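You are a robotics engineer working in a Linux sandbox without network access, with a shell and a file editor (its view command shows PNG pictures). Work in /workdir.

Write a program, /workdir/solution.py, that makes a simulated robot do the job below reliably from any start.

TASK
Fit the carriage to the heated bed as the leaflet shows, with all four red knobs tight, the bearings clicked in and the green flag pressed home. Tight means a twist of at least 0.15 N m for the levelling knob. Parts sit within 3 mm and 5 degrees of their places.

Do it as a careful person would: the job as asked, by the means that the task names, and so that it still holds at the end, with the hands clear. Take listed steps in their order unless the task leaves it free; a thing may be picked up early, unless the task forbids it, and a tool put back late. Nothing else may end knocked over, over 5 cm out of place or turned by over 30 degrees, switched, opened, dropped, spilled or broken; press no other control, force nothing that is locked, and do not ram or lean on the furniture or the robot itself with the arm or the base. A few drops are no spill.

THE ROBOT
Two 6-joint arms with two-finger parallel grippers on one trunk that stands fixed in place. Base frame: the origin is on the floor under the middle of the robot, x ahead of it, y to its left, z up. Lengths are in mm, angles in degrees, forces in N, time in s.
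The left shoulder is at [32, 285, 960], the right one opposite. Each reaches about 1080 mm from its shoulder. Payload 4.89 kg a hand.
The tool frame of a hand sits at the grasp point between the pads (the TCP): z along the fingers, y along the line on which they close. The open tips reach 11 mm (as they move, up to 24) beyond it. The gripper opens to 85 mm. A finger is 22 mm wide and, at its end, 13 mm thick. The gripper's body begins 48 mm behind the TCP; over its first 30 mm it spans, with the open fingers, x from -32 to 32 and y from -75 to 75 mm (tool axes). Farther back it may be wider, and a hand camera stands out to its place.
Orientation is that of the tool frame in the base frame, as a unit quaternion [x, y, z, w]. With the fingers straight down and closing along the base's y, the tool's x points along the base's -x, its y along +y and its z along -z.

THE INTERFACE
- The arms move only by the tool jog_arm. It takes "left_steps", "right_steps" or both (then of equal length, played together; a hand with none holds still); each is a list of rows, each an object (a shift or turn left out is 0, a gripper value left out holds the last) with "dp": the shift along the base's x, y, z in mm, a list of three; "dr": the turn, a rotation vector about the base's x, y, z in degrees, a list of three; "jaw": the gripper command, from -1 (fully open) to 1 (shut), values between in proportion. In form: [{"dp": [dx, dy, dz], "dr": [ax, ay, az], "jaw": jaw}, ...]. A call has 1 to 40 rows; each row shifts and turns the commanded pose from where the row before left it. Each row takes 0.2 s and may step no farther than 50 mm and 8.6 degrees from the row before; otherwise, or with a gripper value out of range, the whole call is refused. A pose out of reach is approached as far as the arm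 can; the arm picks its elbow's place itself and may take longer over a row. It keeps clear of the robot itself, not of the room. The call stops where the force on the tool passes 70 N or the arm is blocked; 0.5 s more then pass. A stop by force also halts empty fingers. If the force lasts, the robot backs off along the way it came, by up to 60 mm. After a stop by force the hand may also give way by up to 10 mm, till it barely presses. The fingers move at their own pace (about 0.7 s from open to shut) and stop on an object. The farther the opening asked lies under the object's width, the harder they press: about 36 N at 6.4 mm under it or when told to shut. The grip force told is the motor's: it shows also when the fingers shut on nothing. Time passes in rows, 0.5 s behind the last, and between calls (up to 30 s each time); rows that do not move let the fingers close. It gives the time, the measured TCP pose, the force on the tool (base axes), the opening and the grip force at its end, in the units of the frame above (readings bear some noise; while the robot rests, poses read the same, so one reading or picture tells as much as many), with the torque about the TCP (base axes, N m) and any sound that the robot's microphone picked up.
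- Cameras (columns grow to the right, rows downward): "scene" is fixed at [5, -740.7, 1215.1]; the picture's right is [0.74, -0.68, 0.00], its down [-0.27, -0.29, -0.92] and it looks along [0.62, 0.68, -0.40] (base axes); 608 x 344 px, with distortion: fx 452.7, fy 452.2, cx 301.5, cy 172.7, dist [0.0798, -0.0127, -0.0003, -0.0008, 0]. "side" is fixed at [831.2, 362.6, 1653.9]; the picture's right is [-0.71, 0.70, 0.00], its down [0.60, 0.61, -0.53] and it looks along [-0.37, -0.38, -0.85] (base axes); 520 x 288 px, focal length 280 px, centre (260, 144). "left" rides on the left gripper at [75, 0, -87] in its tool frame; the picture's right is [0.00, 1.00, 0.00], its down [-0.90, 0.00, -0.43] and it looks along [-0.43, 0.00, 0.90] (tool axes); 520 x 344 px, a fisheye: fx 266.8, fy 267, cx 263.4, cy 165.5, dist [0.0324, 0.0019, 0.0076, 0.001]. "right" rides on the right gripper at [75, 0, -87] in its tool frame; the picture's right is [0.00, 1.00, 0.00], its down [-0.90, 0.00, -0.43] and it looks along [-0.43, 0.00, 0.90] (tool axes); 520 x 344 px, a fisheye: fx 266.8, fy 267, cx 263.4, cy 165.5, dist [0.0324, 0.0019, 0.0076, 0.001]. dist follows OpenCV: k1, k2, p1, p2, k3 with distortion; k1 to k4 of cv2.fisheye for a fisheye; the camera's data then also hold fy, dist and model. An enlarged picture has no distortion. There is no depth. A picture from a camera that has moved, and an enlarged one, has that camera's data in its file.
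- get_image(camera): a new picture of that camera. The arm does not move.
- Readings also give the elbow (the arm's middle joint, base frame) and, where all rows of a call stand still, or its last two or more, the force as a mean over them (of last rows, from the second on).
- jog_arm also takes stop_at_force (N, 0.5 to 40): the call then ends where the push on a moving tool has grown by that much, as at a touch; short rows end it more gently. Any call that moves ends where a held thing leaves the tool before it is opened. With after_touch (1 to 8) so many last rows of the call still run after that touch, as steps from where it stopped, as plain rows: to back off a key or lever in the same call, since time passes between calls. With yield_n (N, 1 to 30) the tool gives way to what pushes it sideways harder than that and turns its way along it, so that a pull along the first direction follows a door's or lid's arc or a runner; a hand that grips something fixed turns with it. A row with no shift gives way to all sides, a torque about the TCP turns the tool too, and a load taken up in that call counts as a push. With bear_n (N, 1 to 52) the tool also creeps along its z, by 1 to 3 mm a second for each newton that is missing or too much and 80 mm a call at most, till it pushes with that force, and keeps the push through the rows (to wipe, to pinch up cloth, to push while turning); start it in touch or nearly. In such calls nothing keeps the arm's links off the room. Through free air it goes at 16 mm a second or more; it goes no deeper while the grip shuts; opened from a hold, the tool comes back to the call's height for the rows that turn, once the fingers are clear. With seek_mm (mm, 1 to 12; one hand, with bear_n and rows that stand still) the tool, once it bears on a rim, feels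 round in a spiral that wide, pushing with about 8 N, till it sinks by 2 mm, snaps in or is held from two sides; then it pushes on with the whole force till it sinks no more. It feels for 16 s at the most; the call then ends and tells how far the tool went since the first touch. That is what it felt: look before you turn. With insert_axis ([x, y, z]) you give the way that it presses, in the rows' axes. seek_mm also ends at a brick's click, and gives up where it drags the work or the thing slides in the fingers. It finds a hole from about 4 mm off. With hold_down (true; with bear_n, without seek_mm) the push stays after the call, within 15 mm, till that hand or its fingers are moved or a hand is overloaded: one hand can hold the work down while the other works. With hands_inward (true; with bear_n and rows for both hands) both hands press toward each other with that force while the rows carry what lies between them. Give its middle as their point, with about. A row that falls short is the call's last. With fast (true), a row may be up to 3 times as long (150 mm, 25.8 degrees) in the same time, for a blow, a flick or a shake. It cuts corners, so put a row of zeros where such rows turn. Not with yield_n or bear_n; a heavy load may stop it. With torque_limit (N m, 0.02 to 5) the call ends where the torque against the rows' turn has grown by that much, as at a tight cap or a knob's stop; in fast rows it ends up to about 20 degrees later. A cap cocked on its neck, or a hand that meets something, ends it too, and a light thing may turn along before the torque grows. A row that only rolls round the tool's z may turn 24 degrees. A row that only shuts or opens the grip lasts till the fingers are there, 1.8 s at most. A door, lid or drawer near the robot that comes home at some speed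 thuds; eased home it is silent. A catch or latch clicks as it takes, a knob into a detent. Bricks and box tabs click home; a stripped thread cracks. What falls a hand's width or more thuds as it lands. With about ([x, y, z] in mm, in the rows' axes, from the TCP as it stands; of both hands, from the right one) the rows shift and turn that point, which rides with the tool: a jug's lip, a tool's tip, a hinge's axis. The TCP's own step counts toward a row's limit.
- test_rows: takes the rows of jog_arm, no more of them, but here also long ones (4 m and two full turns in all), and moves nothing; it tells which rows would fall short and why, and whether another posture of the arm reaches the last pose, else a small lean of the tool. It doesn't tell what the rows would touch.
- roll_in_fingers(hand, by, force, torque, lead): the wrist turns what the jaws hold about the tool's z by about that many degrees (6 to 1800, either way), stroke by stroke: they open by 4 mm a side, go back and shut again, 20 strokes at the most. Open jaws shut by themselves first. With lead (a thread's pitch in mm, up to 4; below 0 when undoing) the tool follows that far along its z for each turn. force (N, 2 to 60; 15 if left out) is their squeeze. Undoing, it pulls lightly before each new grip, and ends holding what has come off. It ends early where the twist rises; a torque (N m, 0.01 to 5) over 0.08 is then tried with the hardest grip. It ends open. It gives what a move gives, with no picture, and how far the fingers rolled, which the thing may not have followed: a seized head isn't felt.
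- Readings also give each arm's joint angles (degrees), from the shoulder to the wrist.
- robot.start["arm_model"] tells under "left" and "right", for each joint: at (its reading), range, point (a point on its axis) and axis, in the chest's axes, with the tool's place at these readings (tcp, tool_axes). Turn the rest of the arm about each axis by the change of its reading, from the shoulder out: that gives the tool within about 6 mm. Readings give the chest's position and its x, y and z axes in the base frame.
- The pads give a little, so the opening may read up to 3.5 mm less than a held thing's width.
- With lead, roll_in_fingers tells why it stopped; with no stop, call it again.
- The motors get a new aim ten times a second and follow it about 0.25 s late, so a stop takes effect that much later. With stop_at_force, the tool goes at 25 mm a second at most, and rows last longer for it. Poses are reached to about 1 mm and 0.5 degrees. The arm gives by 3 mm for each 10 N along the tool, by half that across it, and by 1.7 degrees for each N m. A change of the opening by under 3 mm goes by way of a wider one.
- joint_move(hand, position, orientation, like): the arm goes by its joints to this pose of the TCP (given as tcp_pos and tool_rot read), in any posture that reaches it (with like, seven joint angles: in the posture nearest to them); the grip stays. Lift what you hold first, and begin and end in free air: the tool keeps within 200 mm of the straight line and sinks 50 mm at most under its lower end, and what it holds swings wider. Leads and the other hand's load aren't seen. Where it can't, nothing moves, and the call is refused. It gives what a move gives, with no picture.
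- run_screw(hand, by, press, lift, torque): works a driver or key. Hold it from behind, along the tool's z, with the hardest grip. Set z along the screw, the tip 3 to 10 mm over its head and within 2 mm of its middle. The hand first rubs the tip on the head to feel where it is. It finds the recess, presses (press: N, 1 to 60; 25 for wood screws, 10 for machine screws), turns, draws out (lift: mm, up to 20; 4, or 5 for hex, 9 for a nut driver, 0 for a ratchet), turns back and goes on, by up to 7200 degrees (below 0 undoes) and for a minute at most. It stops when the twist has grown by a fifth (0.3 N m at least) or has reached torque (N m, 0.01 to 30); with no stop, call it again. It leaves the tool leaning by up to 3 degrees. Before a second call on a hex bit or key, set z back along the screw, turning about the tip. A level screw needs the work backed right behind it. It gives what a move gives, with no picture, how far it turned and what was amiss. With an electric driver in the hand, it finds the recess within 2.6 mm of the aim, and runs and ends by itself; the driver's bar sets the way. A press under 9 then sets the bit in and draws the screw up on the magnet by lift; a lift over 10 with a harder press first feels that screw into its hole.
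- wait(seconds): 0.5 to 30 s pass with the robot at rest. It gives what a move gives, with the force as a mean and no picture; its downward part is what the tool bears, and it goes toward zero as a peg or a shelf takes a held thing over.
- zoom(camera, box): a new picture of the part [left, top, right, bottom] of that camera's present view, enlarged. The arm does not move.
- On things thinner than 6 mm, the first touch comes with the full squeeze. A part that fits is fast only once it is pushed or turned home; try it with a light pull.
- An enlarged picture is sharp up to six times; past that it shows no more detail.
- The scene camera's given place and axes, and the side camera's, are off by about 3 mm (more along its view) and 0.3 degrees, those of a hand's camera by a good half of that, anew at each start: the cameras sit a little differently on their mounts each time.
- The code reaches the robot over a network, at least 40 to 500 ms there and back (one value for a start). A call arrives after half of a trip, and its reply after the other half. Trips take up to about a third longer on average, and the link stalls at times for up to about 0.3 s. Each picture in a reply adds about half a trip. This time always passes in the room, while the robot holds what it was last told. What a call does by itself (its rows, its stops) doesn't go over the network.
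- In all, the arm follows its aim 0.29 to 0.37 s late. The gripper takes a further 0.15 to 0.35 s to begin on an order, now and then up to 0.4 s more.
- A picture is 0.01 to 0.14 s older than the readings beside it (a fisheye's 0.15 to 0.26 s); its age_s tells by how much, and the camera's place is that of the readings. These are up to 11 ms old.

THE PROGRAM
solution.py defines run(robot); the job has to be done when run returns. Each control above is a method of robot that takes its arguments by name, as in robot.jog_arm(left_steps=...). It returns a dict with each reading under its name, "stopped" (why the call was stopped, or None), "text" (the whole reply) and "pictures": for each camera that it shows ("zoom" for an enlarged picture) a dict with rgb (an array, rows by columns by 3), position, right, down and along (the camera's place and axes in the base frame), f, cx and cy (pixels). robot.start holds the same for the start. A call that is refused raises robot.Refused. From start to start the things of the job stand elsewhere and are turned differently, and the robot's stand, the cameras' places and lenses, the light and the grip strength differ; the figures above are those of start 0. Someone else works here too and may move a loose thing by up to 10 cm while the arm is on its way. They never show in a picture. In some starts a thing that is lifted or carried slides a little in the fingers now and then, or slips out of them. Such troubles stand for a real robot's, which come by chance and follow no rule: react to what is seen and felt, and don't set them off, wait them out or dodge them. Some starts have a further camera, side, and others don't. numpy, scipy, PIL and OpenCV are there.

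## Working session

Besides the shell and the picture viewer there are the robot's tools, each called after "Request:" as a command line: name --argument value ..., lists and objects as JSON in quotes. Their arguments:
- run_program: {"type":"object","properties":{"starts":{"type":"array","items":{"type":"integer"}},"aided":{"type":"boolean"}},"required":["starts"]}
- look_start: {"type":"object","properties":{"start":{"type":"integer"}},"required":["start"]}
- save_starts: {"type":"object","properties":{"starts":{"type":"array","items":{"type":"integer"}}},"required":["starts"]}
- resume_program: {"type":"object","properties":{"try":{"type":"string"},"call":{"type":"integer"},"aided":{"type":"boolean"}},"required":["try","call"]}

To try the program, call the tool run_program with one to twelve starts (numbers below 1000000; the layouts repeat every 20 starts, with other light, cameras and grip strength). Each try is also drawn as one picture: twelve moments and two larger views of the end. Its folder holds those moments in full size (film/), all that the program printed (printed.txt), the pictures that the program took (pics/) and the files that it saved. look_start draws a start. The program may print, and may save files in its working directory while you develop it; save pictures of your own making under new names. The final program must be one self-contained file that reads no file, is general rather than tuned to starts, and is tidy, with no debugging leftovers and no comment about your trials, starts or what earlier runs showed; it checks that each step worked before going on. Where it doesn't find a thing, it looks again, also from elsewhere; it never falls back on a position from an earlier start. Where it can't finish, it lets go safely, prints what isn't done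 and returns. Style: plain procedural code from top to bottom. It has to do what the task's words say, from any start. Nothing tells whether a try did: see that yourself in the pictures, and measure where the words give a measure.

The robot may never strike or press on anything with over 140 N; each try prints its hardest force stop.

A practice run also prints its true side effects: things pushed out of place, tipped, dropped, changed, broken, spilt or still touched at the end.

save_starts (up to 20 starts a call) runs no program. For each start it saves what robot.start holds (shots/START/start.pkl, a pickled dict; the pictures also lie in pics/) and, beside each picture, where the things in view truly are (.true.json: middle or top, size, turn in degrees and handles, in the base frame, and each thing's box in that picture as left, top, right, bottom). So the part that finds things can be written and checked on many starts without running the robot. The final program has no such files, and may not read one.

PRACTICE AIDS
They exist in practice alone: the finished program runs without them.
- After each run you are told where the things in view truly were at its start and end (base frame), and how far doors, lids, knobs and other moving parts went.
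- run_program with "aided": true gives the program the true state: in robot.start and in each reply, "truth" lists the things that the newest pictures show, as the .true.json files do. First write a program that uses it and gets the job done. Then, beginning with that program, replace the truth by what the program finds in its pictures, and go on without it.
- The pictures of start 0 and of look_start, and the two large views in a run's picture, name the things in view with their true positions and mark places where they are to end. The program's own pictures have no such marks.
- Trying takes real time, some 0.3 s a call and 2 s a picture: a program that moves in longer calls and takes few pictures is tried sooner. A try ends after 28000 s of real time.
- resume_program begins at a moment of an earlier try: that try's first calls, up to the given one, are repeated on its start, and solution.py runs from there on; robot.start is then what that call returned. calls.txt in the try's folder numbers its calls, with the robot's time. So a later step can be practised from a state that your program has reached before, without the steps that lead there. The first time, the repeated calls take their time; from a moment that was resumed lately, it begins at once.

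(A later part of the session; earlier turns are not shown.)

```bash
cd /workdir; cat dev/p1_geom.py dev/p2_fit.py
```

```text
"""Fit the carriage to the heated bed, in the order of the leaflet.

Every part has a small edge model. The models are fitted to enlarged pictures of the hand cameras:
on the bench before a grasp, in the fingers before a fit, and on the bed after it.
Lengths are in mm, angles in degrees, forces in N. Poses are 4 x 4 matrices.
"""
import functools
import itertools
import math

import cv2
import numpy as np
from numpy.linalg import inv, norm
from scipy.spatial.transform import Rotation


# ---------------------------------------------------------------- poses

def frame(at=(0, 0, 0), turn=(0, 0, 0)):
    pose = np.eye(4)
    pose[:3, :3] = cv2.Rodrigues(np.radians(np.array(turn, float)))[0]
    pose[:3, 3] = at
    return pose


def upright(x, y, z, yaw=0.0):
    return frame((x, y, z), (0, 0, yaw))


def place(pose, points):
    return np.asarray(points, float) @ pose[:3, :3].T + pose[:3, 3]


def shifted(pose, by):
    return frame(by) @ pose


def nudged(pose, step, axes):
    """The pose shifted by step[:3] and turned by step[3:] about its own origin, both along the given axes."""
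    out = frame(turn=axes @ step[3:]) @ pose
    out[:3, 3] = pose[:3, 3] + axes @ step[:3]
    return out


def turn_between(a, b):
    return np.degrees(Rotation.from_matrix(b[:3, :3] @ a[:3, :3].T).as_rotvec())


def first(pair):
    return pair[0]


def wrap(angle):
    return (angle + 180) % 360 - 180


def heading(vector):
    return math.degrees(math.atan2(vector[1], vector[0]))


# ---------------------------------------------------------------- models of the things
# An edge sample is a point and a direction. A solid is a list of planes that bound it.

def line(a, b, gap):
    a, b = np.array(a, float), np.array(b, float)
    count = max(2, round(norm(b - a) / gap))
    points = a + np.outer((np.arange(count) + 0.5) / count, b - a)
    return np.c_[points, np.tile((b - a) / norm(b - a), (count, 1))]


def outline(xs, ys, z, gap):
    corners = [(xs[0], ys[0], z), (xs[1], ys[0], z), (xs[1], ys[1], z), (xs[0], ys[1], z)]
    return np.vstack([line(corners[i - 1], corners[i], gap) for i in range(4)])


def ring(x, y, z, radius, count=16):
    a = np.linspace(0, 2 * np.pi, count, endpoint=False)
    return np.c_[x + radius * np.cos(a), y + radius * np.sin(a), z + 0 * a, -np.sin(a), np.cos(a), 0 * a]


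def model(edges=(), planes=(), bounds=(), drums=()):
    """Edge samples, at most one solid (filled up to 14 planes), two points that bound it, and its cylinders."""
    return {"edges": np.vstack([np.zeros((0, 6)), *edges]), "solids": np.resize(np.array(planes, float), (min(1, len(planes)), 14, 4)),
            "bounds": np.array(bounds, float).reshape(-1, 3), "drums": list(drums)}


def marks(*edges):
    return model(edges)


def box(xs, ys, zs, gap=None):
    """A box; without a gap between edge samples it only hides and obstructs."""
    xs, ys = sorted(xs), sorted(ys)
    edges = []
    if gap:
        edges += [outline(xs, ys, z, gap) for z in zs]
        edges += [line((x, y, zs[0]), (x, y, zs[1]), gap) for x in xs for y in ys if zs[1] - zs[0] > gap]
    planes = np.c_[np.vstack([np.eye(3), -np.eye(3)]), [xs[1], ys[1], zs[1], -xs[0], -ys[0], -zs[0]]]
    return model(edges, planes, list(zip(xs, ys, zs)))


def drum(x, y, zs, radius, count=0):
    """A cylinder along z, with so many edge samples on each rim."""
    a = np.arange(12) * np.pi / 6
    sides = np.c_[np.cos(a), np.sin(a), 0 * a, 0.965 * radius + x * np.cos(a) + y * np.sin(a)]
    planes = np.vstack([sides, (0, 0, 1, zs[1]), (0, 0, -1, -zs[0])])
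    bounds = [(x - radius, y - radius, zs[0]), (x + radius, y + radius, zs[1])]
    return model([ring(x, y, z, radius, count) for z in zs], planes, bounds, [(x, y, zs, radius)] if count else [])


def joined(*shapes):
    whole = {key: np.vstack([shape[key] for shape in shapes]) for key in ("edges", "solids", "bounds")}
    return {**whole, "drums": [d for shape in shapes for d in shape["drums"]],
            "bounds": np.array([whole["bounds"].min(0), whole["bounds"].max(0)])}


def cradle(x, y, z, gap):
    """The four claws and two end walls that hold a bearing."""
    claws = [box((x + 14 * a, x + 26 * a), (y + 7.85 * b, y + 10.9 * b), (z, z + 11.6), gap)
             for a in SIGNS for b in SIGNS]
    walls = [box((x + 23 * a, x + 26 * a), (y - 8, y + 8), (z, z + 6)) for a in SIGNS]
    return joined(*claws, *walls)


def spacer(height):
    ends = [ring(0, 0, z, 2.7, 12) for z in (0, height)]
    return joined(drum(0, 0, (-height / 2, height / 2), 8, 32), marks(*[e - (0, 0, height / 2, 0, 0, 0) for e in ends]))


def knob_rim(z, radius):
    """The rim of a knob has 14 lobes."""
    corners = [(r * math.cos(a), r * math.sin(a), z) for k in range(14)
               for r, share in ((radius - 1.8, 0), (radius, 0.33), (radius, 0.67))
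               for a in [2 * math.pi * (k + share) / 14]]
    return np.vstack([line(corners[i - 1], corners[i], 9) for i in range(len(corners))])


def leaflet():
    """An A3 sheet with printed frames that leans back on a prop. Its origin is the middle of its foot."""
    sheet = frame(turn=(63.5, 0, 0))
    edges = np.vstack([outline((-210, 210), (3, 297), 0, 6), outline((-199, 199), (11, 102), 0, 6), line((0, 11, 0), (0, 190, 0), 4)])
    edges = edges[edges[:, 1] < 190]
    planes = [(*sheet[:3, 2], 0), (0, 0.975, 0.222, 190), (1, 0, 0, 210), (-1, 0, 0, 210), (0, 0, 1, 266), (0, 0, -1, 0)]
    return model([np.c_[place(sheet, edges[:, :3]), place(sheet, edges[:, 3:])]], planes, [(-210, 0, 0), (210, 195, 266)])


SIGNS = (-1, 1)
STUDS = [(-78, 78), (78, 78), (78, -78), (-78, -78)]
CRADLES = [(32, 34), (-32, 34), (0, -34)]
SOCKET = (-50, -22)
STUD_TOP = 42

SHAPES = {
    "bed": joined(
        box((-100, 100), (-100, 100), (0, 6)),
        marks(*[line((-70, 99.8 * a, 6), (70, 99.8 * a, 6), 6) for a in SIGNS],
              *[line((99.8 * a, -70, 6), (99.8 * a, 70, 6), 6) for a in SIGNS],
              outline((-93, -44.8), (62.85, 98.5), 6, 2), outline((-90.57, -47.23), (65.28, 96.07), 6, 2)),
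        *[drum(x, y, (6, STUD_TOP), 2) for x, y in STUDS], drum(-57, 73, (6, 13.5), 2),
        *[box((72.1 * a, 112.4 * a), (100.8 * b, 112.4 * b), (0, 6)) for a in SIGNS for b in SIGNS],
        *[box((100.8 * a, 112.4 * a), (72.1 * b, 100.8 * b), (0, 6)) for a in SIGNS for b in SIGNS]),
    "strain relief": joined(
        box((-21, 21), (-13, 13), (0, 4), 2), box((3, 6), (-1, 13), (4, 16), 2), box((18, 21), (-1, 13), (4, 16), 2),
        marks(ring(-9, -1, 4, 2.45), ring(12, -6, 4, 2.45))),
    "short spacer": spacer(14),
    "long spacer": spacer(18),
    "carriage": joined(
        box((-65.8, 65.8), (-49.8, 49.8), (0, 4), 8), *[box((65.8 * a, 89.7 * a), (-88.6, 88.6), (0, 4), 8) for a in SIGNS],
        box((-17.9, 17.9), (-6.9, 6.9), (4, 21.8), 4), box((-55.2, -44.8), (-31.2, -12.8), (4, 13), 3),
        *[cradle(x, y, 4, 6) for x, y in CRADLES], *[box((x - 26, x + 26), (y - 10.9, y + 10.9), (4, 4.6)) for x, y in CRADLES],
        *[drum(24 * a, 0, (4, 7), 3.5) for a in SIGNS],
        marks(*[ring(x, y, 4, 2.6, 12) for x, y in STUDS],
              *[line((x - 14, y + 10.9 * b, 4.6), (x + 14, y + 10.9 * b, 4.6), 4) for x, y in CRADLES for b in SIGNS])),
    "knob": joined(drum(0, 0, (-5.5, 5.5), 18.5),
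                   marks(knob_rim(5.5, 19.55), knob_rim(-5, 20), *[ring(0, 0, 5.5 * a, 2.25, 12) for a in SIGNS])),
    "bearing": joined(drum(0, 0, (-22, 22), 7.5, 28),
                      marks(*[ring(0, 0, z * a, radius, 28) for a in SIGNS for z, radius in ((17.5, 7.5), (22.5, 6.3))])),
    "flag": joined(box((-2, 2), (-6, 6), (0, 9), 1.5), box((-5, 5), (-9, 9), (9, 22.5), 1.5), box((-1, 1), (-9, 9), (22.5, 36), 1.5)),
    "rest": joined(box((-145, 145), (-22, 22), (0, 6), 6), *[cradle(x, 0, 6, 6) for x in (-104, -28, 48)],
                   box((114.5, 125.5), (-9.5, 9.5), (6, 15), 4)),
    "leaflet": leaflet(),
    "next workplace": box((-1200, -450), (200, 500), (0, 266)),
    "bench": box((-2000, 2000), (-2000, 2000), (-100, 0)),
}


# ---------------------------------------------------------------- fitting models to pictures

def project(picture, points):
    local = (points - picture["pose"][:3, 3]) @ picture["pose"][:3, :3]
    return picture["centre"] + picture["f"] * local[..., :2] / np.maximum(local[..., 2:], 1e-3)


def on_level(picture, pixels, z):
    """Where the rays of these pixels meet the level plane at height z."""
    flat = (np.asarray(pixels, float) - picture["centre"]) / picture["f"]
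    rays = np.concatenate([flat, np.ones_like(flat[..., :1])], -1) @ picture["pose"][:3, :3].T
    eye = picture["pose"][:3, 3]
    return eye + rays * (z - eye[2]) / rays[..., 2:]


def sample(image, pixels):
    pixels = pixels.astype(np.float32)
    return cv2.remap(image, pixels[..., 0], pixels[..., 1], cv2.INTER_LINEAR, borderMode=cv2.BORDER_REPLICATE)


def in_view(picture, pixels, border=4):
    return ((pixels > border) & (pixels < np.array(picture["rgb"].shape[1::-1]) - 1 - border)).all(-1)


def hidden(points, eye, shape, pose):
    """Which of the points the shape hides from the eye."""
    back, planes = inv(pose), shape["solids"].transpose(1, 0, 2).astype(np.float32)
    outside = planes[..., :3] @ place(back, points).T.astype(np.float32) - planes[..., 3:] + 0.08
    rate = planes[..., :3] @ place(back, eye)[:, None].astype(np.float32) - planes[..., 3:] + 0.08 - outside
    share = -outside / np.where(rate == 0, 1e-9, rate)
    return (np.where(rate < 0, share, 0).max(0, initial=0) < np.where(rate > 0, share, 1).min(0, initial=1)).any(0)


def seen_edges(shape, pose, picture, others=(), most=1000):
    """The model's edge samples that the picture can show; others are (shape, pose) pairs that may hide them."""
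    eye = picture["pose"][:3, 3]
    own_eye = place(inv(pose), eye)
    edges = [shape["edges"]]
    for x, y, zs, radius in shape["drums"]:
        towards = math.atan2(own_eye[1] - y, own_eye[0] - x)
        spread = math.acos(min(1, radius / max(1e-6, math.hypot(own_eye[0] - x, own_eye[1] - y))))
        for a in (towards - spread, towards + spread):
            foot = (x + radius * math.cos(a), y + radius * math.sin(a))
            edges.append(line((*foot, zs[0]), (*foot, zs[1]), 1.5))
    edges = np.vstack(edges)
    edges = edges[np.linspace(0, len(edges) - 1, min(most, len(edges))).astype(int)]
    points = place(pose, edges[:, :3])
    rays = edges[:, :3] - own_eye
    keep = in_view(picture, project(picture, points)) & (abs((rays * edges[:, 3:]).sum(1)) < 0.98 * norm(rays, axis=1))
    for other in [(shape, pose), picture["hand"], *others]:
        keep[keep] = ~hidden(points[keep], eye, *other)
    return edges[keep]


def edge_pixels(picture, pose, edges):
    """Pixel and unit normal of each edge sample."""
    pixels = project(picture, place(pose, edges[:, :3]))
    along = project(picture, place(pose, edges[:, :3] + 0.2 * edges[:, 3:])) - pixels
    along /= norm(along, axis=1, keepdims=True) + 1e-9
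    return pixels, along[:, ::-1] * (-1, 1)


def pixels_per_mm(picture, point):
    return picture["f"] / max(20.0, (point - picture["pose"][:3, 3]) @ picture["pose"][:3, 2])


def match_edges(picture, pose, edges, reach):
    """For each sample the picture's best edge within reach (pixels) along its normal, and whether there is one."""
    pixels, normals = edge_pixels(picture, pose, edges)
    steps = np.arange(-math.ceil(reach) - 1, math.ceil(reach) + 1.01, 0.5)
    across = pixels[:, None] + steps[:, None] * normals[:, None]
    profile = sum(sample(picture["tone"], across + k * normals[:, None, ::-1] * (1, -1)) for k in (-2, 0, 2)) / 3
    slope = norm(profile[:, 2:] - profile[:, :-2], axis=2)
    inner = slope[:, 1:-1]
    peaks = inner * (inner >= slope[:, 2:]) * (inner > slope[:, :-2])
    best = (np.sqrt(peaks) * np.exp(-0.5 * (steps[2:-2] / (0.8 * reach)) ** 2)).argmax(1)
    before, top, after = (slope[np.arange(len(edges)), best + k] for k in range(3))
    offset = steps[best + 2] + 0.25 * (before - after) / np.minimum(before - 2 * top + after, -1e-6)
    return pixels + offset[:, None] * normals, normals, peaks[np.arange(len(edges)), best] > 0.03


def robust_step(errors, give, drawn, width):
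    """Solve for the unknowns of errors(unknowns), each held by a prior of spread give that is already drawn by so much."""
    count = len(give)
    start = errors(np.zeros(count))
    slopes = np.stack([(errors(0.01 * unit) - start) / 0.01 for unit in np.eye(count)], 1)
    step = np.zeros(count)
    for _ in range(6):
        weights = 4 / (1 + ((start + slopes @ step) / width) ** 2) ** 2
        step = np.linalg.solve(slopes.T @ (weights[:, None] * slopes) + np.diag(1 / give ** 2),
                               -slopes.T @ (weights * start) - drawn / give ** 2)
    return step


def fit(shape, pose, pictures, give, axes=np.eye(3), others=(), reaches=(1.5, 0.8, 0.5, 0.4)):
    """Refine a pose; give tells how freely it may shift and turn along the axes. Also returns the share of edges found."""
    give = np.array(give, float)
    drawn = np.zeros(6)
    for reach in reaches:
        found, total = [], 0
        for picture in pictures:
            edges = seen_edges(shape, pose, picture, others)
            total += len(edges)
            if len(edges):
                scale = pixels_per_mm(picture, place(pose, edges[:, :3].mean(0)))
                unit = max(scale, 4.0)
                pixels, normals, good = match_edges(picture, pose, edges, reach * unit)
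                found.append((picture, edges[good, :3], pixels[good], normals[good] / unit))
        if sum(len(item[1]) for item in found) < 12:
            return pose, 0.0

        def errors(step):
            moved = nudged(pose, step, axes)
            return np.concatenate([((project(p, place(moved, points)) - pixels) * normals).sum(1)
                                   for p, points, pixels, normals in found])

        step = robust_step(errors, give, drawn, reach / 2)
        share = (abs(errors(step)) < 0.3).sum() / total
        pose, drawn = nudged(pose, step, axes), drawn + step
    return pose, share


def edge_maps(picture, shrink, widen):
    """How clearly an edge with each of 12 normals passes near each pixel of the shrunken picture."""
    if (shrink, widen) not in picture["maps"]:
        tone = cv2.resize(picture["tone"], None, fx=1 / shrink, fy=1 / shrink, interpolation=cv2.INTER_AREA)
        gx, gy = (cv2.Sobel(tone, cv2.CV_32F, *order, scale=0.125) for order in ((1, 0), (0, 1)))
        slopes = [norm(gx * math.cos(a) + gy * math.sin(a), axis=2) for a in np.arange(12) * np.pi / 12]
        clear = [cv2.dilate(np.maximum(slopes[k] - 1.5 * slopes[k - 6], 0), np.ones((widen, widen))) for k in range(12)]
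        picture["maps"][shrink, widen] = np.pad(np.stack([c / (c + 0.05) for c in clear]), ((0, 0), (1, 1), (1, 1)))
    return picture["maps"][shrink, widen]


def edge_scores(shape, pose, picture, shifts, grain, others):
    """How clearly the picture shows the shape's edges at the pose, for each of the shifts."""
    edges = seen_edges(shape, pose, picture, others, 120)
    if len(edges) < 12:
        return np.zeros(len(shifts))
    scale = pixels_per_mm(picture, pose[:3, 3])
    shrink = max(1, round(0.6 * scale))
    maps = edge_maps(picture, shrink, 1 + 2 * int(grain * scale / shrink / 2))
    normals = edge_pixels(picture, pose, edges)[1]
    layer = np.rint(np.arctan2(normals[:, 1], normals[:, 0]) * 12 / np.pi).astype(np.int32) % 12
    local = place(inv(picture["pose"]) @ pose, edges[:, :3]).astype(np.float32)
    shifts = (shifts @ picture["pose"][:3, :3]).astype(np.float32)
    zoom = np.float32(picture["f"] / shrink) / np.maximum(local[:, 2] + shifts[:, 2:], 1)
    column, row = (((local[:, k] + shifts[:, k:k + 1]) * zoom + np.float32((picture["centre"][k] + 0.5) / shrink + 1))
                   .clip(0, maps.shape[2 - k] - 1).astype(np.int32) for k in (0, 1))
    return maps.take((layer * maps.shape[1] + row) * maps.shape[2] + column).mean(1)


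def search(shape, poses, pictures, radii, grain=0.7, axes=np.eye(3), others=()):
    """Try the poses, each shifted by up to radii along the axes. Returns (score, pose) pairs, the best first."""
    steps = [grain * np.arange(-int(radius / grain), int(radius / grain) + 1) for radius in radii]
    shifts = np.stack(np.meshgrid(*steps), -1).reshape(-1, 3) @ axes.T
    results = []
    for pose in poses:
        scores = np.mean([edge_scores(shape, pose, picture, shifts, grain, others) for picture in pictures], 0)
        results.append((float(scores.max()), shifted(pose, shifts[scores.argmax()]) if scores.any() else pose))
    return sorted(results, key=lambda result: -result[0])
```

```bash
cd /workdir; cat dev/p3_robot.py dev/p4_find.py
```

```text
# ---------------------------------------------------------------- the robot

HANDS = ("left", "right")
FINGERS_DOWN = frame(turn=(0, 180, 0))
CAMERA_AT = np.array([75.0, 0, -87])
CAMERA_TILT = 25.5

now = {}      # the newest readings
aim = {}      # the commanded pose of each hand
mount = {}    # the correction of each hand camera's place
lens = {}     # each hand camera's own data
arm = {}      # each arm's model
offset = {}   # the correction of each arm's readings, so that both see the bed at the same place
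things = []   # what stands in its place or has been fitted: kind and pose
parts = []    # the loose parts that were seen: kind, pose and score
misses = []   # the kinds and places of parts that a closer look did not confirm
sounds = []   # what was heard


def note(reply):
    now.update({key: value for key, value in reply.items() if key != "pictures"})
    sounds.extend(line for line in reply["text"].splitlines() if line.startswith("heard"))
    return reply


def tool(hand):
    return offset[hand] @ frame(now[hand + "_tcp_pos"], np.degrees(Rotation.from_quat(now[hand + "_tool_rot"]).as_rotvec()))


def opening(hand):
    return now[hand + "_grip_width"]


def tip_length(width):
    """How far the fingertips reach beyond the TCP at this opening."""
    return float(np.interp(width, (0, 21, 32, 42, 53, 64, 75, 85), (24.2, 24, 23.3, 22.2, 20.3, 17.7, 14.5, 11)))


def fingers(width):
    tip = tip_length(width)
    return joined(*[box((-11, 11), (a * width / 2, a * (width / 2 + 13)), (tip - 60, tip)) for a in SIGNS],
                  box((-32, 32), (-75, 75), (-78, -48)))


def azimuth(hand, point):
    """The heading of the arm's plane when its wrist stands over the point."""
    reach = point[:2] - np.array(arm[hand]["point"][0][:2])
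    aside = math.degrees(math.asin(min(1, 134 / norm(reach))))
    return heading(reach) + (aside if hand == "left" else -aside)


def tool_yaw(pose):
    level = frame(turn=lean_of(pose))[:3, :3].T @ pose[:3, :3]
    return heading(-level[:, 0])


def lean_of(pose):
    """The turn that tips a tool pointing straight down to the direction of this one."""
    x, y, z = pose[:3, 2]
    return np.array([y, -x, 0]) * math.degrees(math.atan2(math.hypot(x, y), -z)) / max(math.hypot(x, y), 1e-9)


def pointing(at, yaw, lean=(0, 0, 0)):
    return frame(at, lean) @ upright(0, 0, 0, yaw) @ FINGERS_DOWN


def wrist_turn(hand, pose):
    return wrap(tool_yaw(pose) - azimuth(hand, place(pose, (0, 0, -242))))


def wrist_joint(hand, pose):
    """The level axis of the arm's first wrist joint, and where it meets the plane of the hand."""
    wrist = place(pose, (0, 0, -242))
    a = math.radians(azimuth(hand, wrist))
    across = np.array([-math.sin(a), math.cos(a), 0])
    link = np.cross(across, pose[:3, 2])
    return across, wrist + 100 * link / norm(link)


def stretch(hand, pose):
    """How far the elbow has to span, from the shoulder to the wrist, for this tool pose."""
    across, joint = wrist_joint(hand, pose)
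    span = joint - np.add(now["chest position"], arm[hand]["point"][0])
    outward = span @ np.cross(across, (0, 0, 1))
    return math.copysign(math.hypot(outward, span[2]), outward)


def in_reach(hand, pose):
    return 170 < stretch(hand, pose) < 805 and abs(wrist_turn(hand, pose)) < 162


def poses_between(hand, start, end, pace):
    """The poses of a straight move, pace mm apart at most, that turns the wrist the way that its range allows."""
    yaw = tool_yaw(start)
    by = wrap(tool_yaw(end) - yaw)
    by += 360 * round((wrist_turn(hand, end) - wrist_turn(hand, start) - by) / 360)
    leans = lean_of(start), lean_of(end)
    count = max(1, math.ceil(norm(end[:3, 3] - start[:3, 3]) / pace), math.ceil(math.hypot(by, norm(leans[1] - leans[0])) / 7.5))
    return [pointing(start[:3, 3] + s * (end[:3, 3] - start[:3, 3]), yaw + s * by, leans[0] + s * (leans[1] - leans[0]))
            for s in np.linspace(0, 1, count + 1)]


def jog(robot, hand, rows, **options):
    """Play the rows. Returns why they were stopped, if they were."""
    for first in range(0, len(rows), 40):
        reply = note(robot.jog_arm(**{hand + "_steps": rows[first:first + 40]}, **options))
        if reply["stopped"]:
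            aim[hand] = tool(hand)
            return reply["stopped"]
    return None


def move(robot, hand, *poses, pace=45.0, **options):
    """Go straight from pose to pose and come to rest. Returns why the move was stopped, if it was."""
    rows = []
    for pose in poses:
        path = poses_between(hand, aim[hand], pose, pace)
        rows += [{"dp": (b[:3, 3] - a[:3, 3]).tolist(), "dr": turn_between(a, b).tolist()} for a, b in zip(path, path[1:])] + [{}]
        aim[hand] = pose
    return jog(robot, hand, rows + [{}], **options)


def set_opening(robot, hand, width):
    jog(robot, hand, [{"jaw": float(np.clip(1 - width / 42.5, -1, 1))}, {}, {}])


def settle(robot, hand, goal, within=0.35):
    """The arm lands a little off each time: correct it till it stands at the goal."""
    for _ in range(7):
        off, turned = goal[:3, 3] - tool(hand)[:3, 3], turn_between(tool(hand), goal)
        if norm(off[:2]) < within and abs(off[2]) < 3 * within and norm(turned) < 0.7 * within:
            break
        move(robot, hand, nudged(aim[hand], 0.7 * np.r_[off, turned], np.eye(3)))


def take_picture(robot, hand, point, half):
    """An enlarged picture that shows at least half mm on each side of the point."""
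    x, y, z = place(inv(tool(hand) @ frame(CAMERA_AT, (0, -CAMERA_TILT, 0)) @ frame(turn=(0, 0, 90))), point)
    own = lens[hand]
    off_axis = math.atan2(math.hypot(x, y), z)
    size = max(30.0, own["f"] * math.atan2(half, norm((x, y, z))))
    middle = np.array([own["cx"], own["cy"]]) + own["f"] * off_axis * np.array([x, y]) / max(1e-6, math.hypot(x, y))
    limit = np.array(own["rgb"].shape[1::-1])
    middle = middle.clip(20, limit - 20)
    corners = np.r_[(middle - size).clip(0), np.minimum(middle + size, limit)]
    zoom = note(robot.zoom(camera=hand, box=[int(c) for c in corners]))["pictures"]["zoom"]
    pose = frame(zoom["position"])
    pose[:3, :3] = Rotation.from_matrix(np.c_[zoom["right"], zoom["down"], zoom["along"]]).as_matrix()
    rgb = np.asarray(zoom["rgb"], np.float32)
    return {"rgb": rgb, "tone": np.log(cv2.GaussianBlur(rgb, (0, 0), 1.0) + 25), "maps": {},
            "pose": offset[hand] @ pose @ mount[hand], "f": zoom["f"], "centre": np.array([zoom["cx"], zoom["cy"]]),
            "hand": (fingers(opening(hand)), tool(hand))}


def viewing(point, distance, yaw, lean=(0, 0, 0), above_axis=10.0):
    """A tool pose from which the hand camera sees the point, so many degrees above its axis."""
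    pose = pointing((0, 0, 0), yaw, lean)
    a = math.radians(CAMERA_TILT - above_axis)
    return shifted(pose, point - place(pose, CAMERA_AT + distance * np.array([-math.sin(a), 0, math.cos(a)])))


def fit_camera(hand, bed, pictures):
    """Fit the bed and the hand camera's place on its mount together. Returns the bed and the share of edges found."""
    give = np.array([5, 5, 10, 0.15, 0.15, 3, 1.5, 1.5, 3, 0.13, 0.13, 0.13])
    drawn = np.zeros(12)
    seen_at = [search(SHAPES["bed"], [bed], [picture], (10, 10, 0), 1.0, picture["pose"][:3, :3])[0][1] for picture in pictures]
    seen_at = [fit(SHAPES["bed"], pose, [picture], (5, 5, 10, 0.01, 0.01, 2), reaches=(0.8, 0.6, 0.4))[0]
               for pose, picture in zip(seen_at, pictures)]
    for reach, width in ((0.5, 10), (0.8, 0.4), (0.5, 0.25), (0.4, 0.2)):
        found, total = [], 0
        for pose, picture in zip(seen_at, pictures):
            edges = seen_edges(SHAPES["bed"], pose, picture)
            if len(edges):
                unit = max(4.0, pixels_per_mm(picture, place(pose, edges[:, :3].mean(0))))
                pixels, normals, good = match_edges(picture, pose, edges, reach * unit)
                found.append((picture, edges[good, :3], pixels[good], normals[good] / unit))
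                total += len(edges)

        def errors(step):
            moved, tweak = nudged(bed, step[:6], np.eye(3)), frame(step[6:9], step[9:])
            return np.concatenate([((project({**p, "pose": p["pose"] @ tweak}, place(moved, points)) - pixels) * normals).sum(1)
                                   for p, points, pixels, normals in found])

        step = robust_step(errors, give, drawn, width)
        share = (abs(errors(step)) < 0.3).sum() / total
        bed, drawn, tweak = nudged(bed, step[:6], np.eye(3)), drawn + step, frame(step[6:9], step[9:])
        mount[hand], seen_at = mount[hand] @ tweak, [bed] * len(pictures)
        for picture in pictures:
            picture["pose"] = picture["pose"] @ tweak
    return bed, share


# ---------------------------------------------------------------- finding things in a picture

HUES = {"red": (-12, 13), "orange": (14, 33), "yellow": (34, 62), "green": (80, 140), "blue": (195, 235)}
STANDING, LYING, ON_EDGE = frame(), frame(turn=(0, 90, 0)), frame(turn=(90, 0, 0))

ROUND = ("knob", "long spacer", "short spacer", "bearing")
ON_BENCH = (2, 2, 0.01, 0.01, 0.01, 5)

# colour, the share of its picture in that colour, the spread of its spot, and the ways it rests with their turning periods
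LOOKS = {
    "carriage": ("orange", 0.1, 30, [(STANDING, 360)]),
    "knob": ("red", 0.8, 10, [(STANDING, 360 / 14)]),
    "strain relief": ("orange", 0.8, 9, [(STANDING, 360)]),
    "long spacer": ("yellow", 0.7, 5, [(STANDING, 1), (LYING, 180)]),
    "flag": ("green", 0.8, 6, [(STANDING, 180), (LYING, 360), (ON_EDGE, 360)]),
    "short spacer": ("grey", 0.9, 5, [(STANDING, 1), (LYING, 180)]),
    "bearing": ("grey", 0.9, 6, [(LYING, 180)]),
}


def colour_mask(picture, colour):
    if colour not in picture["maps"]:
        hue, strength, brightness = cv2.split(cv2.cvtColor(cv2.GaussianBlur(picture["rgb"], (0, 0), 1), cv2.COLOR_RGB2HSV))
        vivid = (strength > 0.45) & (brightness > 35)
        low, high = HUES.get(colour, (0, 0))
        picture["maps"][colour] = ~vivid if colour == "grey" else vivid & ((hue - low) % 360 < high - low)
    return picture["maps"][colour]


def spots(picture, colour, spread, level):
    """The points of the level where the colour gathers; grey things show by differing from what surrounds them."""
    scale = picture["f"] / (picture["pose"][2, 3] - level)
    mask = colour_mask(picture, colour)
    if colour == "grey":
        grey = picture["rgb"].mean(2).astype(np.uint8)
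        around = cv2.medianBlur(grey, min(255, 2 * int(20 * scale) + 1)) + 10.0
        mask = (cv2.erode(mask.astype(np.uint8), np.ones((2 * int(5 * scale) + 1,) * 2)) > 0) & (abs(np.log((grey + 10.0) / around)) > 0.18)
    shrink = spread * scale / 3
    heat = cv2.GaussianBlur(cv2.resize(mask.astype(np.float32), None, fx=1 / shrink, fy=1 / shrink, interpolation=cv2.INTER_AREA), (0, 0), 3)
    peaks = (heat >= cv2.dilate(heat, np.ones((13, 13)))) & (heat > (0.3 if spread < 20 else 0.15))
    middles = cv2.connectedComponentsWithStats(peaks.astype(np.uint8))[3][1:]
    return on_level(picture, (middles + 0.5) * shrink - 0.5, level)


def colour_share(picture, kind, pose):
    """How well the part's outline agrees with where the picture shows its colour, from 0 to 1."""
    colour, share = LOOKS[kind][:2]
    pixels = project(picture, place(pose, SHAPES[kind]["edges"][:, :3]))
    low, high = pixels.min(0), pixels.max(0)
    steps = np.linspace(-0.15, 1.15, 32)
    pixels = low + (high - low) * np.stack(np.meshgrid(steps, steps), -1).reshape(-1, 2)
    pixels = pixels[in_view(picture, pixels)]
    eye, beyond = picture["pose"][:3, 3], on_level(picture, pixels, pose[2, 3] - 50)
    free = ~hidden(beyond, eye, *picture["hand"])
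    inside = hidden(beyond, eye, SHAPES[kind], pose)[free]
    coloured = colour_mask(picture, colour)[tuple(pixels[free, ::-1].astype(int).T)]
    spilt = 0 if colour == "grey" else (coloured & ~inside).sum()
    return min(1.0, (coloured & inside).sum() / max(1, inside.sum() + spilt) / share)


def middle_of(kind, pose):
    return place(pose, SHAPES[kind]["bounds"].mean(0))


def radius_of(kind):
    return norm(SHAPES[kind]["edges"][:, :3] - middle_of(kind, STANDING), axis=1).max()


def at_rest(kind, way, point, yaw=0.0):
    """The pose of the part when it rests this way on the point."""
    foot = place(way, SHAPES[kind]["edges"][:, :3])[:, 2].min()
    return upright(*point, yaw) @ shifted(way, -np.r_[middle_of(kind, way)[:2], foot])


def pattern_share(picture, kind, pose):
    """How well a grey part's shading agrees, from 0 to 1: stripes along a bearing, a plain ring round a spacer's hole."""
    towards = place(inv(pose), picture["pose"][:3, 3])
    if kind == "bearing":
        angles = math.radians(heading(towards)) + np.arcsin(np.linspace(-0.9, 0.9, 13))
        points = np.array([[(7.5 * math.cos(a), 7.5 * math.sin(a), z) for a in angles] for z in np.linspace(-15, 15, 7)])
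        tones = sample(picture["tone"], project(picture, place(pose, points))).mean(2)
        across, along = abs(np.diff(tones.mean(0))).sum(), tones.std(0).mean()
        return float(np.clip((across - 3 * along - 0.3) / 0.8, 0, 1))
    if kind == "short spacer" and abs(towards[2]) > 0.7 * norm(towards):
        points = np.array([ring(0, 0, math.copysign(7, towards[2]), radius)[:, :3] for radius in (1, 5.4)])
        hole, face = sample(picture["tone"], project(picture, place(pose, points))).mean(2)
        return float(np.clip((face.mean() - hole.mean()) / 0.4, 0, 1) * np.clip(1.5 - face.std() / 0.08, 0, 1))
    return 0.5 if kind == "short spacer" else 1.0


def likeness(picture, kind, pose):
    return colour_share(picture, kind, pose) * pattern_share(picture, kind, pose)


def agreement(pictures, kind, pose, give):
    """Fit the part to the pictures. Returns how well it agrees with them, from 0 to 1, and its pose."""
    pose, share = fit(SHAPES[kind], pose, pictures, give, reaches=(1.2, 0.7, 0.4))
    if len(pictures) > 1:
        share = np.mean([fit(SHAPES[kind], pose, [picture], (0.3, 0.3, 0.01, 0.01, 0.01, 0.01), reaches=(0.6, 0.4))[1] for picture in pictures])
    shown = in_view(pictures[0], project(pictures[0], place(pose, SHAPES[kind]["edges"][:, :3]))).mean()
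    return share * shown * np.mean([likeness(picture, kind, pose) for picture in pictures]), pose


def resting_matches(picture, kind, point, reach, grain):
    """For each way that the part may rest near the point, its best matches as (score, pose) pairs."""
    for way, period in LOOKS[kind][3]:
        pose = at_rest(kind, way, point)
        step = math.degrees(2 * grain / norm(place(pose, SHAPES[kind]["edges"][:, :3])[:, :2] - point[:2], axis=1).max())
        poses = [at_rest(kind, way, point, yaw) for yaw in np.linspace(0, period, math.ceil(period / step), endpoint=False)]
        matches = search(SHAPES[kind], poses, [picture], (reach, reach, 0), grain)[:4]
        yield way, max(((score * likeness(picture, kind, pose), pose) for score, pose in matches), key=first)


def top_of(kind, pose):
    return place(pose, SHAPES[kind]["edges"][:, :3])[:, 2].max()


def raised_match(pictures, kind, resting):
    """The best match of a part that may lie on something or lean on it; resting is how it looks in the first picture."""
    middle, eye = middle_of(kind, resting), pictures[0]["pose"][:3, 3]
    axes = [resting[:3, k] for k in range(2 if kind in ROUND else 3) if abs(resting[2, k]) < 0.5]
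    turns = [min(11.0, 300 / radius_of(kind)) * k * axis for axis in axes for k in (-2, -1, 1, 2)]
    poses = [frame(middle + (eye - middle) * lift / (eye[2] - middle[2]), turn) @ shifted(resting, -middle)
             for lift in (0, 3, 6, 9, 13, 18, 23, 28, 33) for turn in [(0, 0, 0), *turns]]
    starts = search(SHAPES[kind], poses, pictures, (3, 3, 0), 1.0)[:4]
    return max((agreement(pictures, kind, pose, (2, 2, 3, 5, 5, 5)) for _, pose in starts), key=first)
```

```bash
cd /workdir; cat dev/p5_move.py
```

```text
# ---------------------------------------------------------------- moving among the things

COUNTS = {"carriage": 1, "knob": 4, "strain relief": 1, "long spacer": 3, "flag": 1, "short spacer": 1, "bearing": 3}


def known(kind):
    return [thing for thing in things if thing["kind"] == kind]


def likely(kind):
    """The most likely loose parts of this kind, as many as are still to be fitted."""
    return sorted((part for part in parts if part["kind"] == kind), key=lambda part: -part["score"])[:COUNTS[kind] - len(known(kind))]


def obstacles(but=None):
    return [(SHAPES[thing["kind"]], thing["pose"]) for thing in sum(map(likely, COUNTS), things) if thing is not but]


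@functools.cache
def hand_balls(width):
    """Balls (x, y, z, radius) in the tool frame that stand for the hand at this opening."""
    tip = tip_length(width)
    balls = [(x, a * (width / 2 + y), tip - back, 0) for a in SIGNS
             for back, half, thick in ((0, 11, 13), (9, 11, 13), (18, 11, 15), (27, 13, 20), (36, 13, 25), (48, 19, 30))
             for x in np.linspace(-half, half, 7) for y in np.linspace(0, thick, 4)]
    balls += [(x, y, z, 8) for x in (-32, 0, 32) for y in np.linspace(-67, 67, 7) for z in (-56, -75)]
    return np.array(balls + [(0, 0, z, 50) for z in (-120, -160, -200)] + [(75, 0, -100, 35), (0, 0, -242, 70)])


def clearance(hand, pose, width, others, load=None):
    """How near the hand, its wrist and its load come to the others, up to 25 mm. A gap over a level top counts fourfold."""
    balls = hand_balls(round(width))
    across, joint = wrist_joint(hand, pose)
    points = [place(pose, balls[:, :3]), joint, joint + (134 if hand == "left" else -134) * across]
    if load:
        points.append(place(pose @ load["held"], SHAPES[load["kind"]]["edges"][::3, :3]))
    points = np.vstack(points)
    radii = np.r_[balls[:, 3], 65, 65, np.zeros(len(points) - len(balls) - 2)]
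    least = 25.0
    for shape, other in others:
        local = (points - other[:3, 3]) @ other[:3, :3]
        near = np.maximum(shape["bounds"][0] - local, local - shape["bounds"][1]).max(1) - radii < least
        if near.any():
            planes = shape["solids"].transpose(1, 0, 2)
            weights = np.where(planes[..., :3] @ other[2, :3] > 0.95, 4, 1)[..., None]
            gaps = (planes[..., :3] @ local[near].T - planes[..., 3:] - radii[near]) * weights
            least = min(least, gaps.max(0).min())
    return least


def travel(robot, hand, goal, load=None):
    """Go up, across and down to the goal, as low as the things allow. Returns why the move was stopped, if it was."""
    start = aim[hand]
    others = obstacles() + [(SHAPES["bench"], shifted(bench["pose"], (0, 0, 25))) for bench in known("bench")]
    for height in max(start[2, 3], goal[2, 3]) + np.array([0, 15, 30, 50, 80, 120, 170, 230, 290]):
        ends = [shifted(pose, (0, 0, height - pose[2, 3])) for pose in (start, goal)]
        if all(clearance(hand, shifted(pose, (0, 0, -5)), opening(hand), others, load) > 12 for pose in poses_between(hand, *ends, 20)):
            break
    return move(robot, hand, *ends, goal)


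def rest_pose(hand):
    return pointing((330, 620 if hand == "left" else -620, 1090), 0)


def use(robot, hand):
    """Take the other hand out of this one's way."""
    for other in HANDS:
        if other != hand and norm(aim[other][:3, 3] - rest_pose(other)[:3, 3]) > 20:
            travel(robot, other, rest_pose(other))


def usable(hand, pose):
    return in_reach(hand, pose) and clearance(hand, shifted(pose, (0, 0, -15)), opening(hand), obstacles()) > 20


def look_down(robot, hands, point, height, half, yaws=(0, 90, -90, 180), slants=(0,)):
    """Take pictures of the point, at these slants from straight above, with the first of the hands that gets there."""
    for tip, hand, yaw in itertools.product((0, 8, -8, 16, -16, 24, 32, 40), hands, yaws):
        lean, across = upright(0, 0, 0, yaw)[:3, 1], upright(0, 0, 0, azimuth(hand, point))[:3, 1]
        poses = [viewing(point, height / math.cos(math.radians(tip)), yaw, (12 - 0.5 * slant) * lean - tip * across, 13.5 - 0.5 * slant)
                 for slant in slants]
        if all(usable(hand, pose) for pose in poses):
            use(robot, hand)
            pictures = []
            for pose in poses:
                travel(robot, hand, pose)
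                pictures.append(take_picture(robot, hand, point, half))
            return pictures
    return []


# ---------------------------------------------------------------- the survey

BENCH_GUESS = 740.0


def bed_yaws():
    return [heading(known("bed")[0]["pose"][:3, 1]) + turn for turn in (0, 90, -90, 180)]


def hands_for(point):
    return HANDS if point[1] > -100 else HANDS[::-1]


def bed_in(picture):
    """The bed's pose, from two opposite blue corner blocks and the orange outline; None if it isn't there."""
    eye, poses = picture["pose"][:3, 3], []
    for a, b in itertools.combinations(spots(picture, "blue", 10, BENCH_GUESS), 2):
        ratio = 287 / norm(a - b)
        if 0.85 < ratio < 1.15:
            middle = eye + ratio * ((a + b) / 2 - eye) - (0, 0, 6)
            orange = cv2.blur(colour_mask(picture, "orange").astype(np.float32), (9, 9))
            marked = outline((-92, -46), (64, 97), 6, 2)[None, :, :3]
            pose = max((upright(*middle, heading(b - a) + 45 + 90 * k) for k in range(4)),
                       key=lambda pose: sample(orange, project(picture, place(pose, marked))).mean())
            poses += [pose @ upright(0, 0, 0, turn) for turn in (-1.5, 0, 1.5)]
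    if poses:
        pose = search(SHAPES["bed"], poses, [picture], (9, 9, 18), 1.5, picture["pose"][:3, :3])[0][1]
        pose, share = fit(SHAPES["bed"], pose, [picture], (5, 5, 10, 0.01, 0.01, 3), reaches=(1.0, 0.6, 0.4))
        if share > 0.6:
            return pose
    return None


def find_bed(robot):
    for x, y in ((500, 50), (500, -150), (550, 300), (350, 0), (700, 0)):
        point = np.array([x, y, BENCH_GUESS])
        for bed in map(bed_in, look_down(robot, hands_for(point), point, 500, 330)):
            if bed is not None:
                things.extend({"kind": kind, "pose": bed} for kind in ("bench", "next workplace", "bed"))
                return True
    return False


def find_fixtures(robot):
    """The leaflet and the bearing rest stand behind the bed; the hands have to keep clear of them."""
    bed = known("bed")[0]["pose"]
    for x in (0, -200, 200):
        missing = [kind for kind in ("leaflet", "rest") if not known(kind)]
        point = place(bed, (x, 230, 0))
        pictures = missing and look_down(robot, hands_for(point), point, 520, 340, bed_yaws())
        for picture, kind in itertools.product(pictures, missing):
            y, radii = (260, (200, 90, 0)) if kind == "leaflet" else (180, (200, 70, 0))
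            poses = [bed @ upright(x - 50 * (kind == "rest"), y, 0, yaw) for yaw in np.arange(-21, 22, 1.5)]
            pose = search(SHAPES[kind], poses, [picture], radii, 4, bed[:3, :3])[0][1]
            pose = search(SHAPES[kind], [pose @ upright(0, 0, 0, yaw) for yaw in (-1, -0.5, 0, 0.5, 1)], [picture], (12, 5, 0), 1.3, bed[:3, :3])[0][1]
            pose, share = fit(SHAPES[kind], pose, [picture], ON_BENCH, reaches=(0.6, 0.4))
            if share > 0.5:
                things.append({"kind": kind, "pose": pose})


def calibrate(robot, hand):
    """Look at the bed from several sides, to learn where it is for this hand and how the camera sits on its mount."""
    bed = known("bed")[0]["pose"]
    middle, corner = place(bed, (0, 0, 6)), place(bed, (-69, 80, 6))
    yaw = azimuth(hand, middle)
    across = upright(0, 0, 0, yaw)[:3, 1]
    use(robot, hand)
    pictures = []
    for point, distance, turn, tip, above_axis, half in ((middle, 300, 0, -10, 15, 125), (middle, 300, 80, 0, 15, 125),
                                                         (corner, 190, 80, 0, 0, 42), (corner, 190, -80, 0, 0, 42),
                                                         (corner, 190, 0, 0, 0, 42), (corner, 210, 0, 25, 5, 42)):
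        pose = viewing(point, distance, yaw + turn, -tip * across, above_axis)
        if usable(hand, pose):
            travel(robot, hand, pose)
            pictures.append(take_picture(robot, hand, point, half))
    if len(pictures) < 3:
        return None
    bed, share = fit_camera(hand, bed, pictures)
    return bed if share > 0.8 else None


def take_stock(picture):
    """Replace what is known of the loose parts in this picture by what it shows."""
    bed, eye = known("bed")[0]["pose"], picture["pose"][:3, 3]
    parts[:] = [part for part in parts
                if not in_view(picture, project(picture, place(part["pose"], SHAPES[part["kind"]]["edges"][:, :3])), 20).all()]
    for kind in (kind for kind in COUNTS if len(known(kind)) < COUNTS[kind]):
        colour, _, spread, _ = LOOKS[kind]
        points = spots(picture, colour, spread, bed[2, 3] + 8)
        points = points[(abs(place(inv(bed), points)[:, :2] - (-40, 170)) < (440, 350)).all(1)]
        for shape, pose in [picture["hand"]] + [(SHAPES[thing["kind"]], thing["pose"]) for thing in known("leaflet") + known(kind)]:
            points = points[~hidden(points, eye, shape, pose)]
        for point in points:
            reach = 20 if kind in ("bearing", "carriage") else 8
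            matches = resting_matches(picture, kind, (*point[:2], bed[2, 3]), reach, max(1.5, radius_of(kind) / 35))
            score, pose = max((match for _, match in matches), key=first)
            if score > 0.12:
                share, pose = agreement([picture], kind, pose, ON_BENCH)
                score *= share / max(0.01, likeness(picture, kind, pose))
            else:
                continue
            score *= 0.4 ** sum(miss == kind and norm(at - middle_of(kind, pose)[:2]) < 12 for miss, at in misses)
            rivals = [part for part in parts
                      if part["kind"] == kind and norm(middle_of(kind, part["pose"]) - middle_of(kind, pose)) < max(14, 0.6 * radius_of(kind))]
            if score > max([0.08] + [part["score"] for part in rivals]):
                forget(*rivals)
                parts.append({"kind": kind, "pose": pose, "score": score})


def forget(*gone):
    parts[:] = [part for part in parts if not any(part is other for other in gone)]


def look_at(robot, point, height=400):
    for picture in look_down(robot, hands_for(point), point, height, 0.44 * height, bed_yaws()):
        take_stock(picture)


def bench_points(shift=0):
    return [place(known("bed")[0]["pose"], (x + shift, y + shift, 0))
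            for x, y in ((-270, -30), (-270, 220), (0, 220), (0, -30), (270, -30), (270, 220))]


def look_for(robot, kind, near):
    """Look the bench over, beginning near the point, till a part of this kind is known."""
    for shift, height in ((0, 400), (50, 330), (-50, 360)):
        for point in sorted(bench_points(shift), key=lambda point: norm(point - near)):
            if any(part["score"] > (0.1 if shift else 0.22) for part in likely(kind)):
                return
            look_at(robot, point, height)


def locate(part, pictures):
    """Measure a part in a picture from above and one from aside. False if it isn't there."""
    kind, level = part["kind"], known("bench")[0]["pose"][2, 3]
    point = on_level(pictures[0], project(pictures[0], middle_of(kind, part["pose"])), level + 8)
    best = 0.3
    for way, (_, resting) in resting_matches(pictures[0], kind, (*point[:2], level), 16, max(1.0, radius_of(kind) / 50)):
        share, pose = raised_match(pictures, kind, resting)
        if top_of(kind, pose) - top_of(kind, resting) < 2.5:
            pose = agreement(pictures, kind, resting, ON_BENCH)[1]
        if share > best:
            best = share
            part.update(pose=pose, way=way)
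    return best > 0.3


def free_spot(part):
    """The nearest point of the bench with room all round for the part and the fingers."""
    bed, room = known("bed")[0]["pose"], radius_of(part["kind"]) + 32
    points = [place(bed, (x, y, 0)) for x in range(-320, 301, 20) for y in range(-110, 171, 20)]
    for point in sorted(points, key=lambda point: norm(point - part["pose"][:3, 3])):
        probes = point + np.vstack([ring(0, 0, 2, radius, 24)[:, :3] for radius in np.arange(0, room, 8.0)])
        if not any(hidden(probes, point + (0, 0, 2000), *other).any() for other in obstacles(part)):
            return point
    return np.r_[middle_of(part["kind"], part["pose"])[:2], bed[2, 3]]
```

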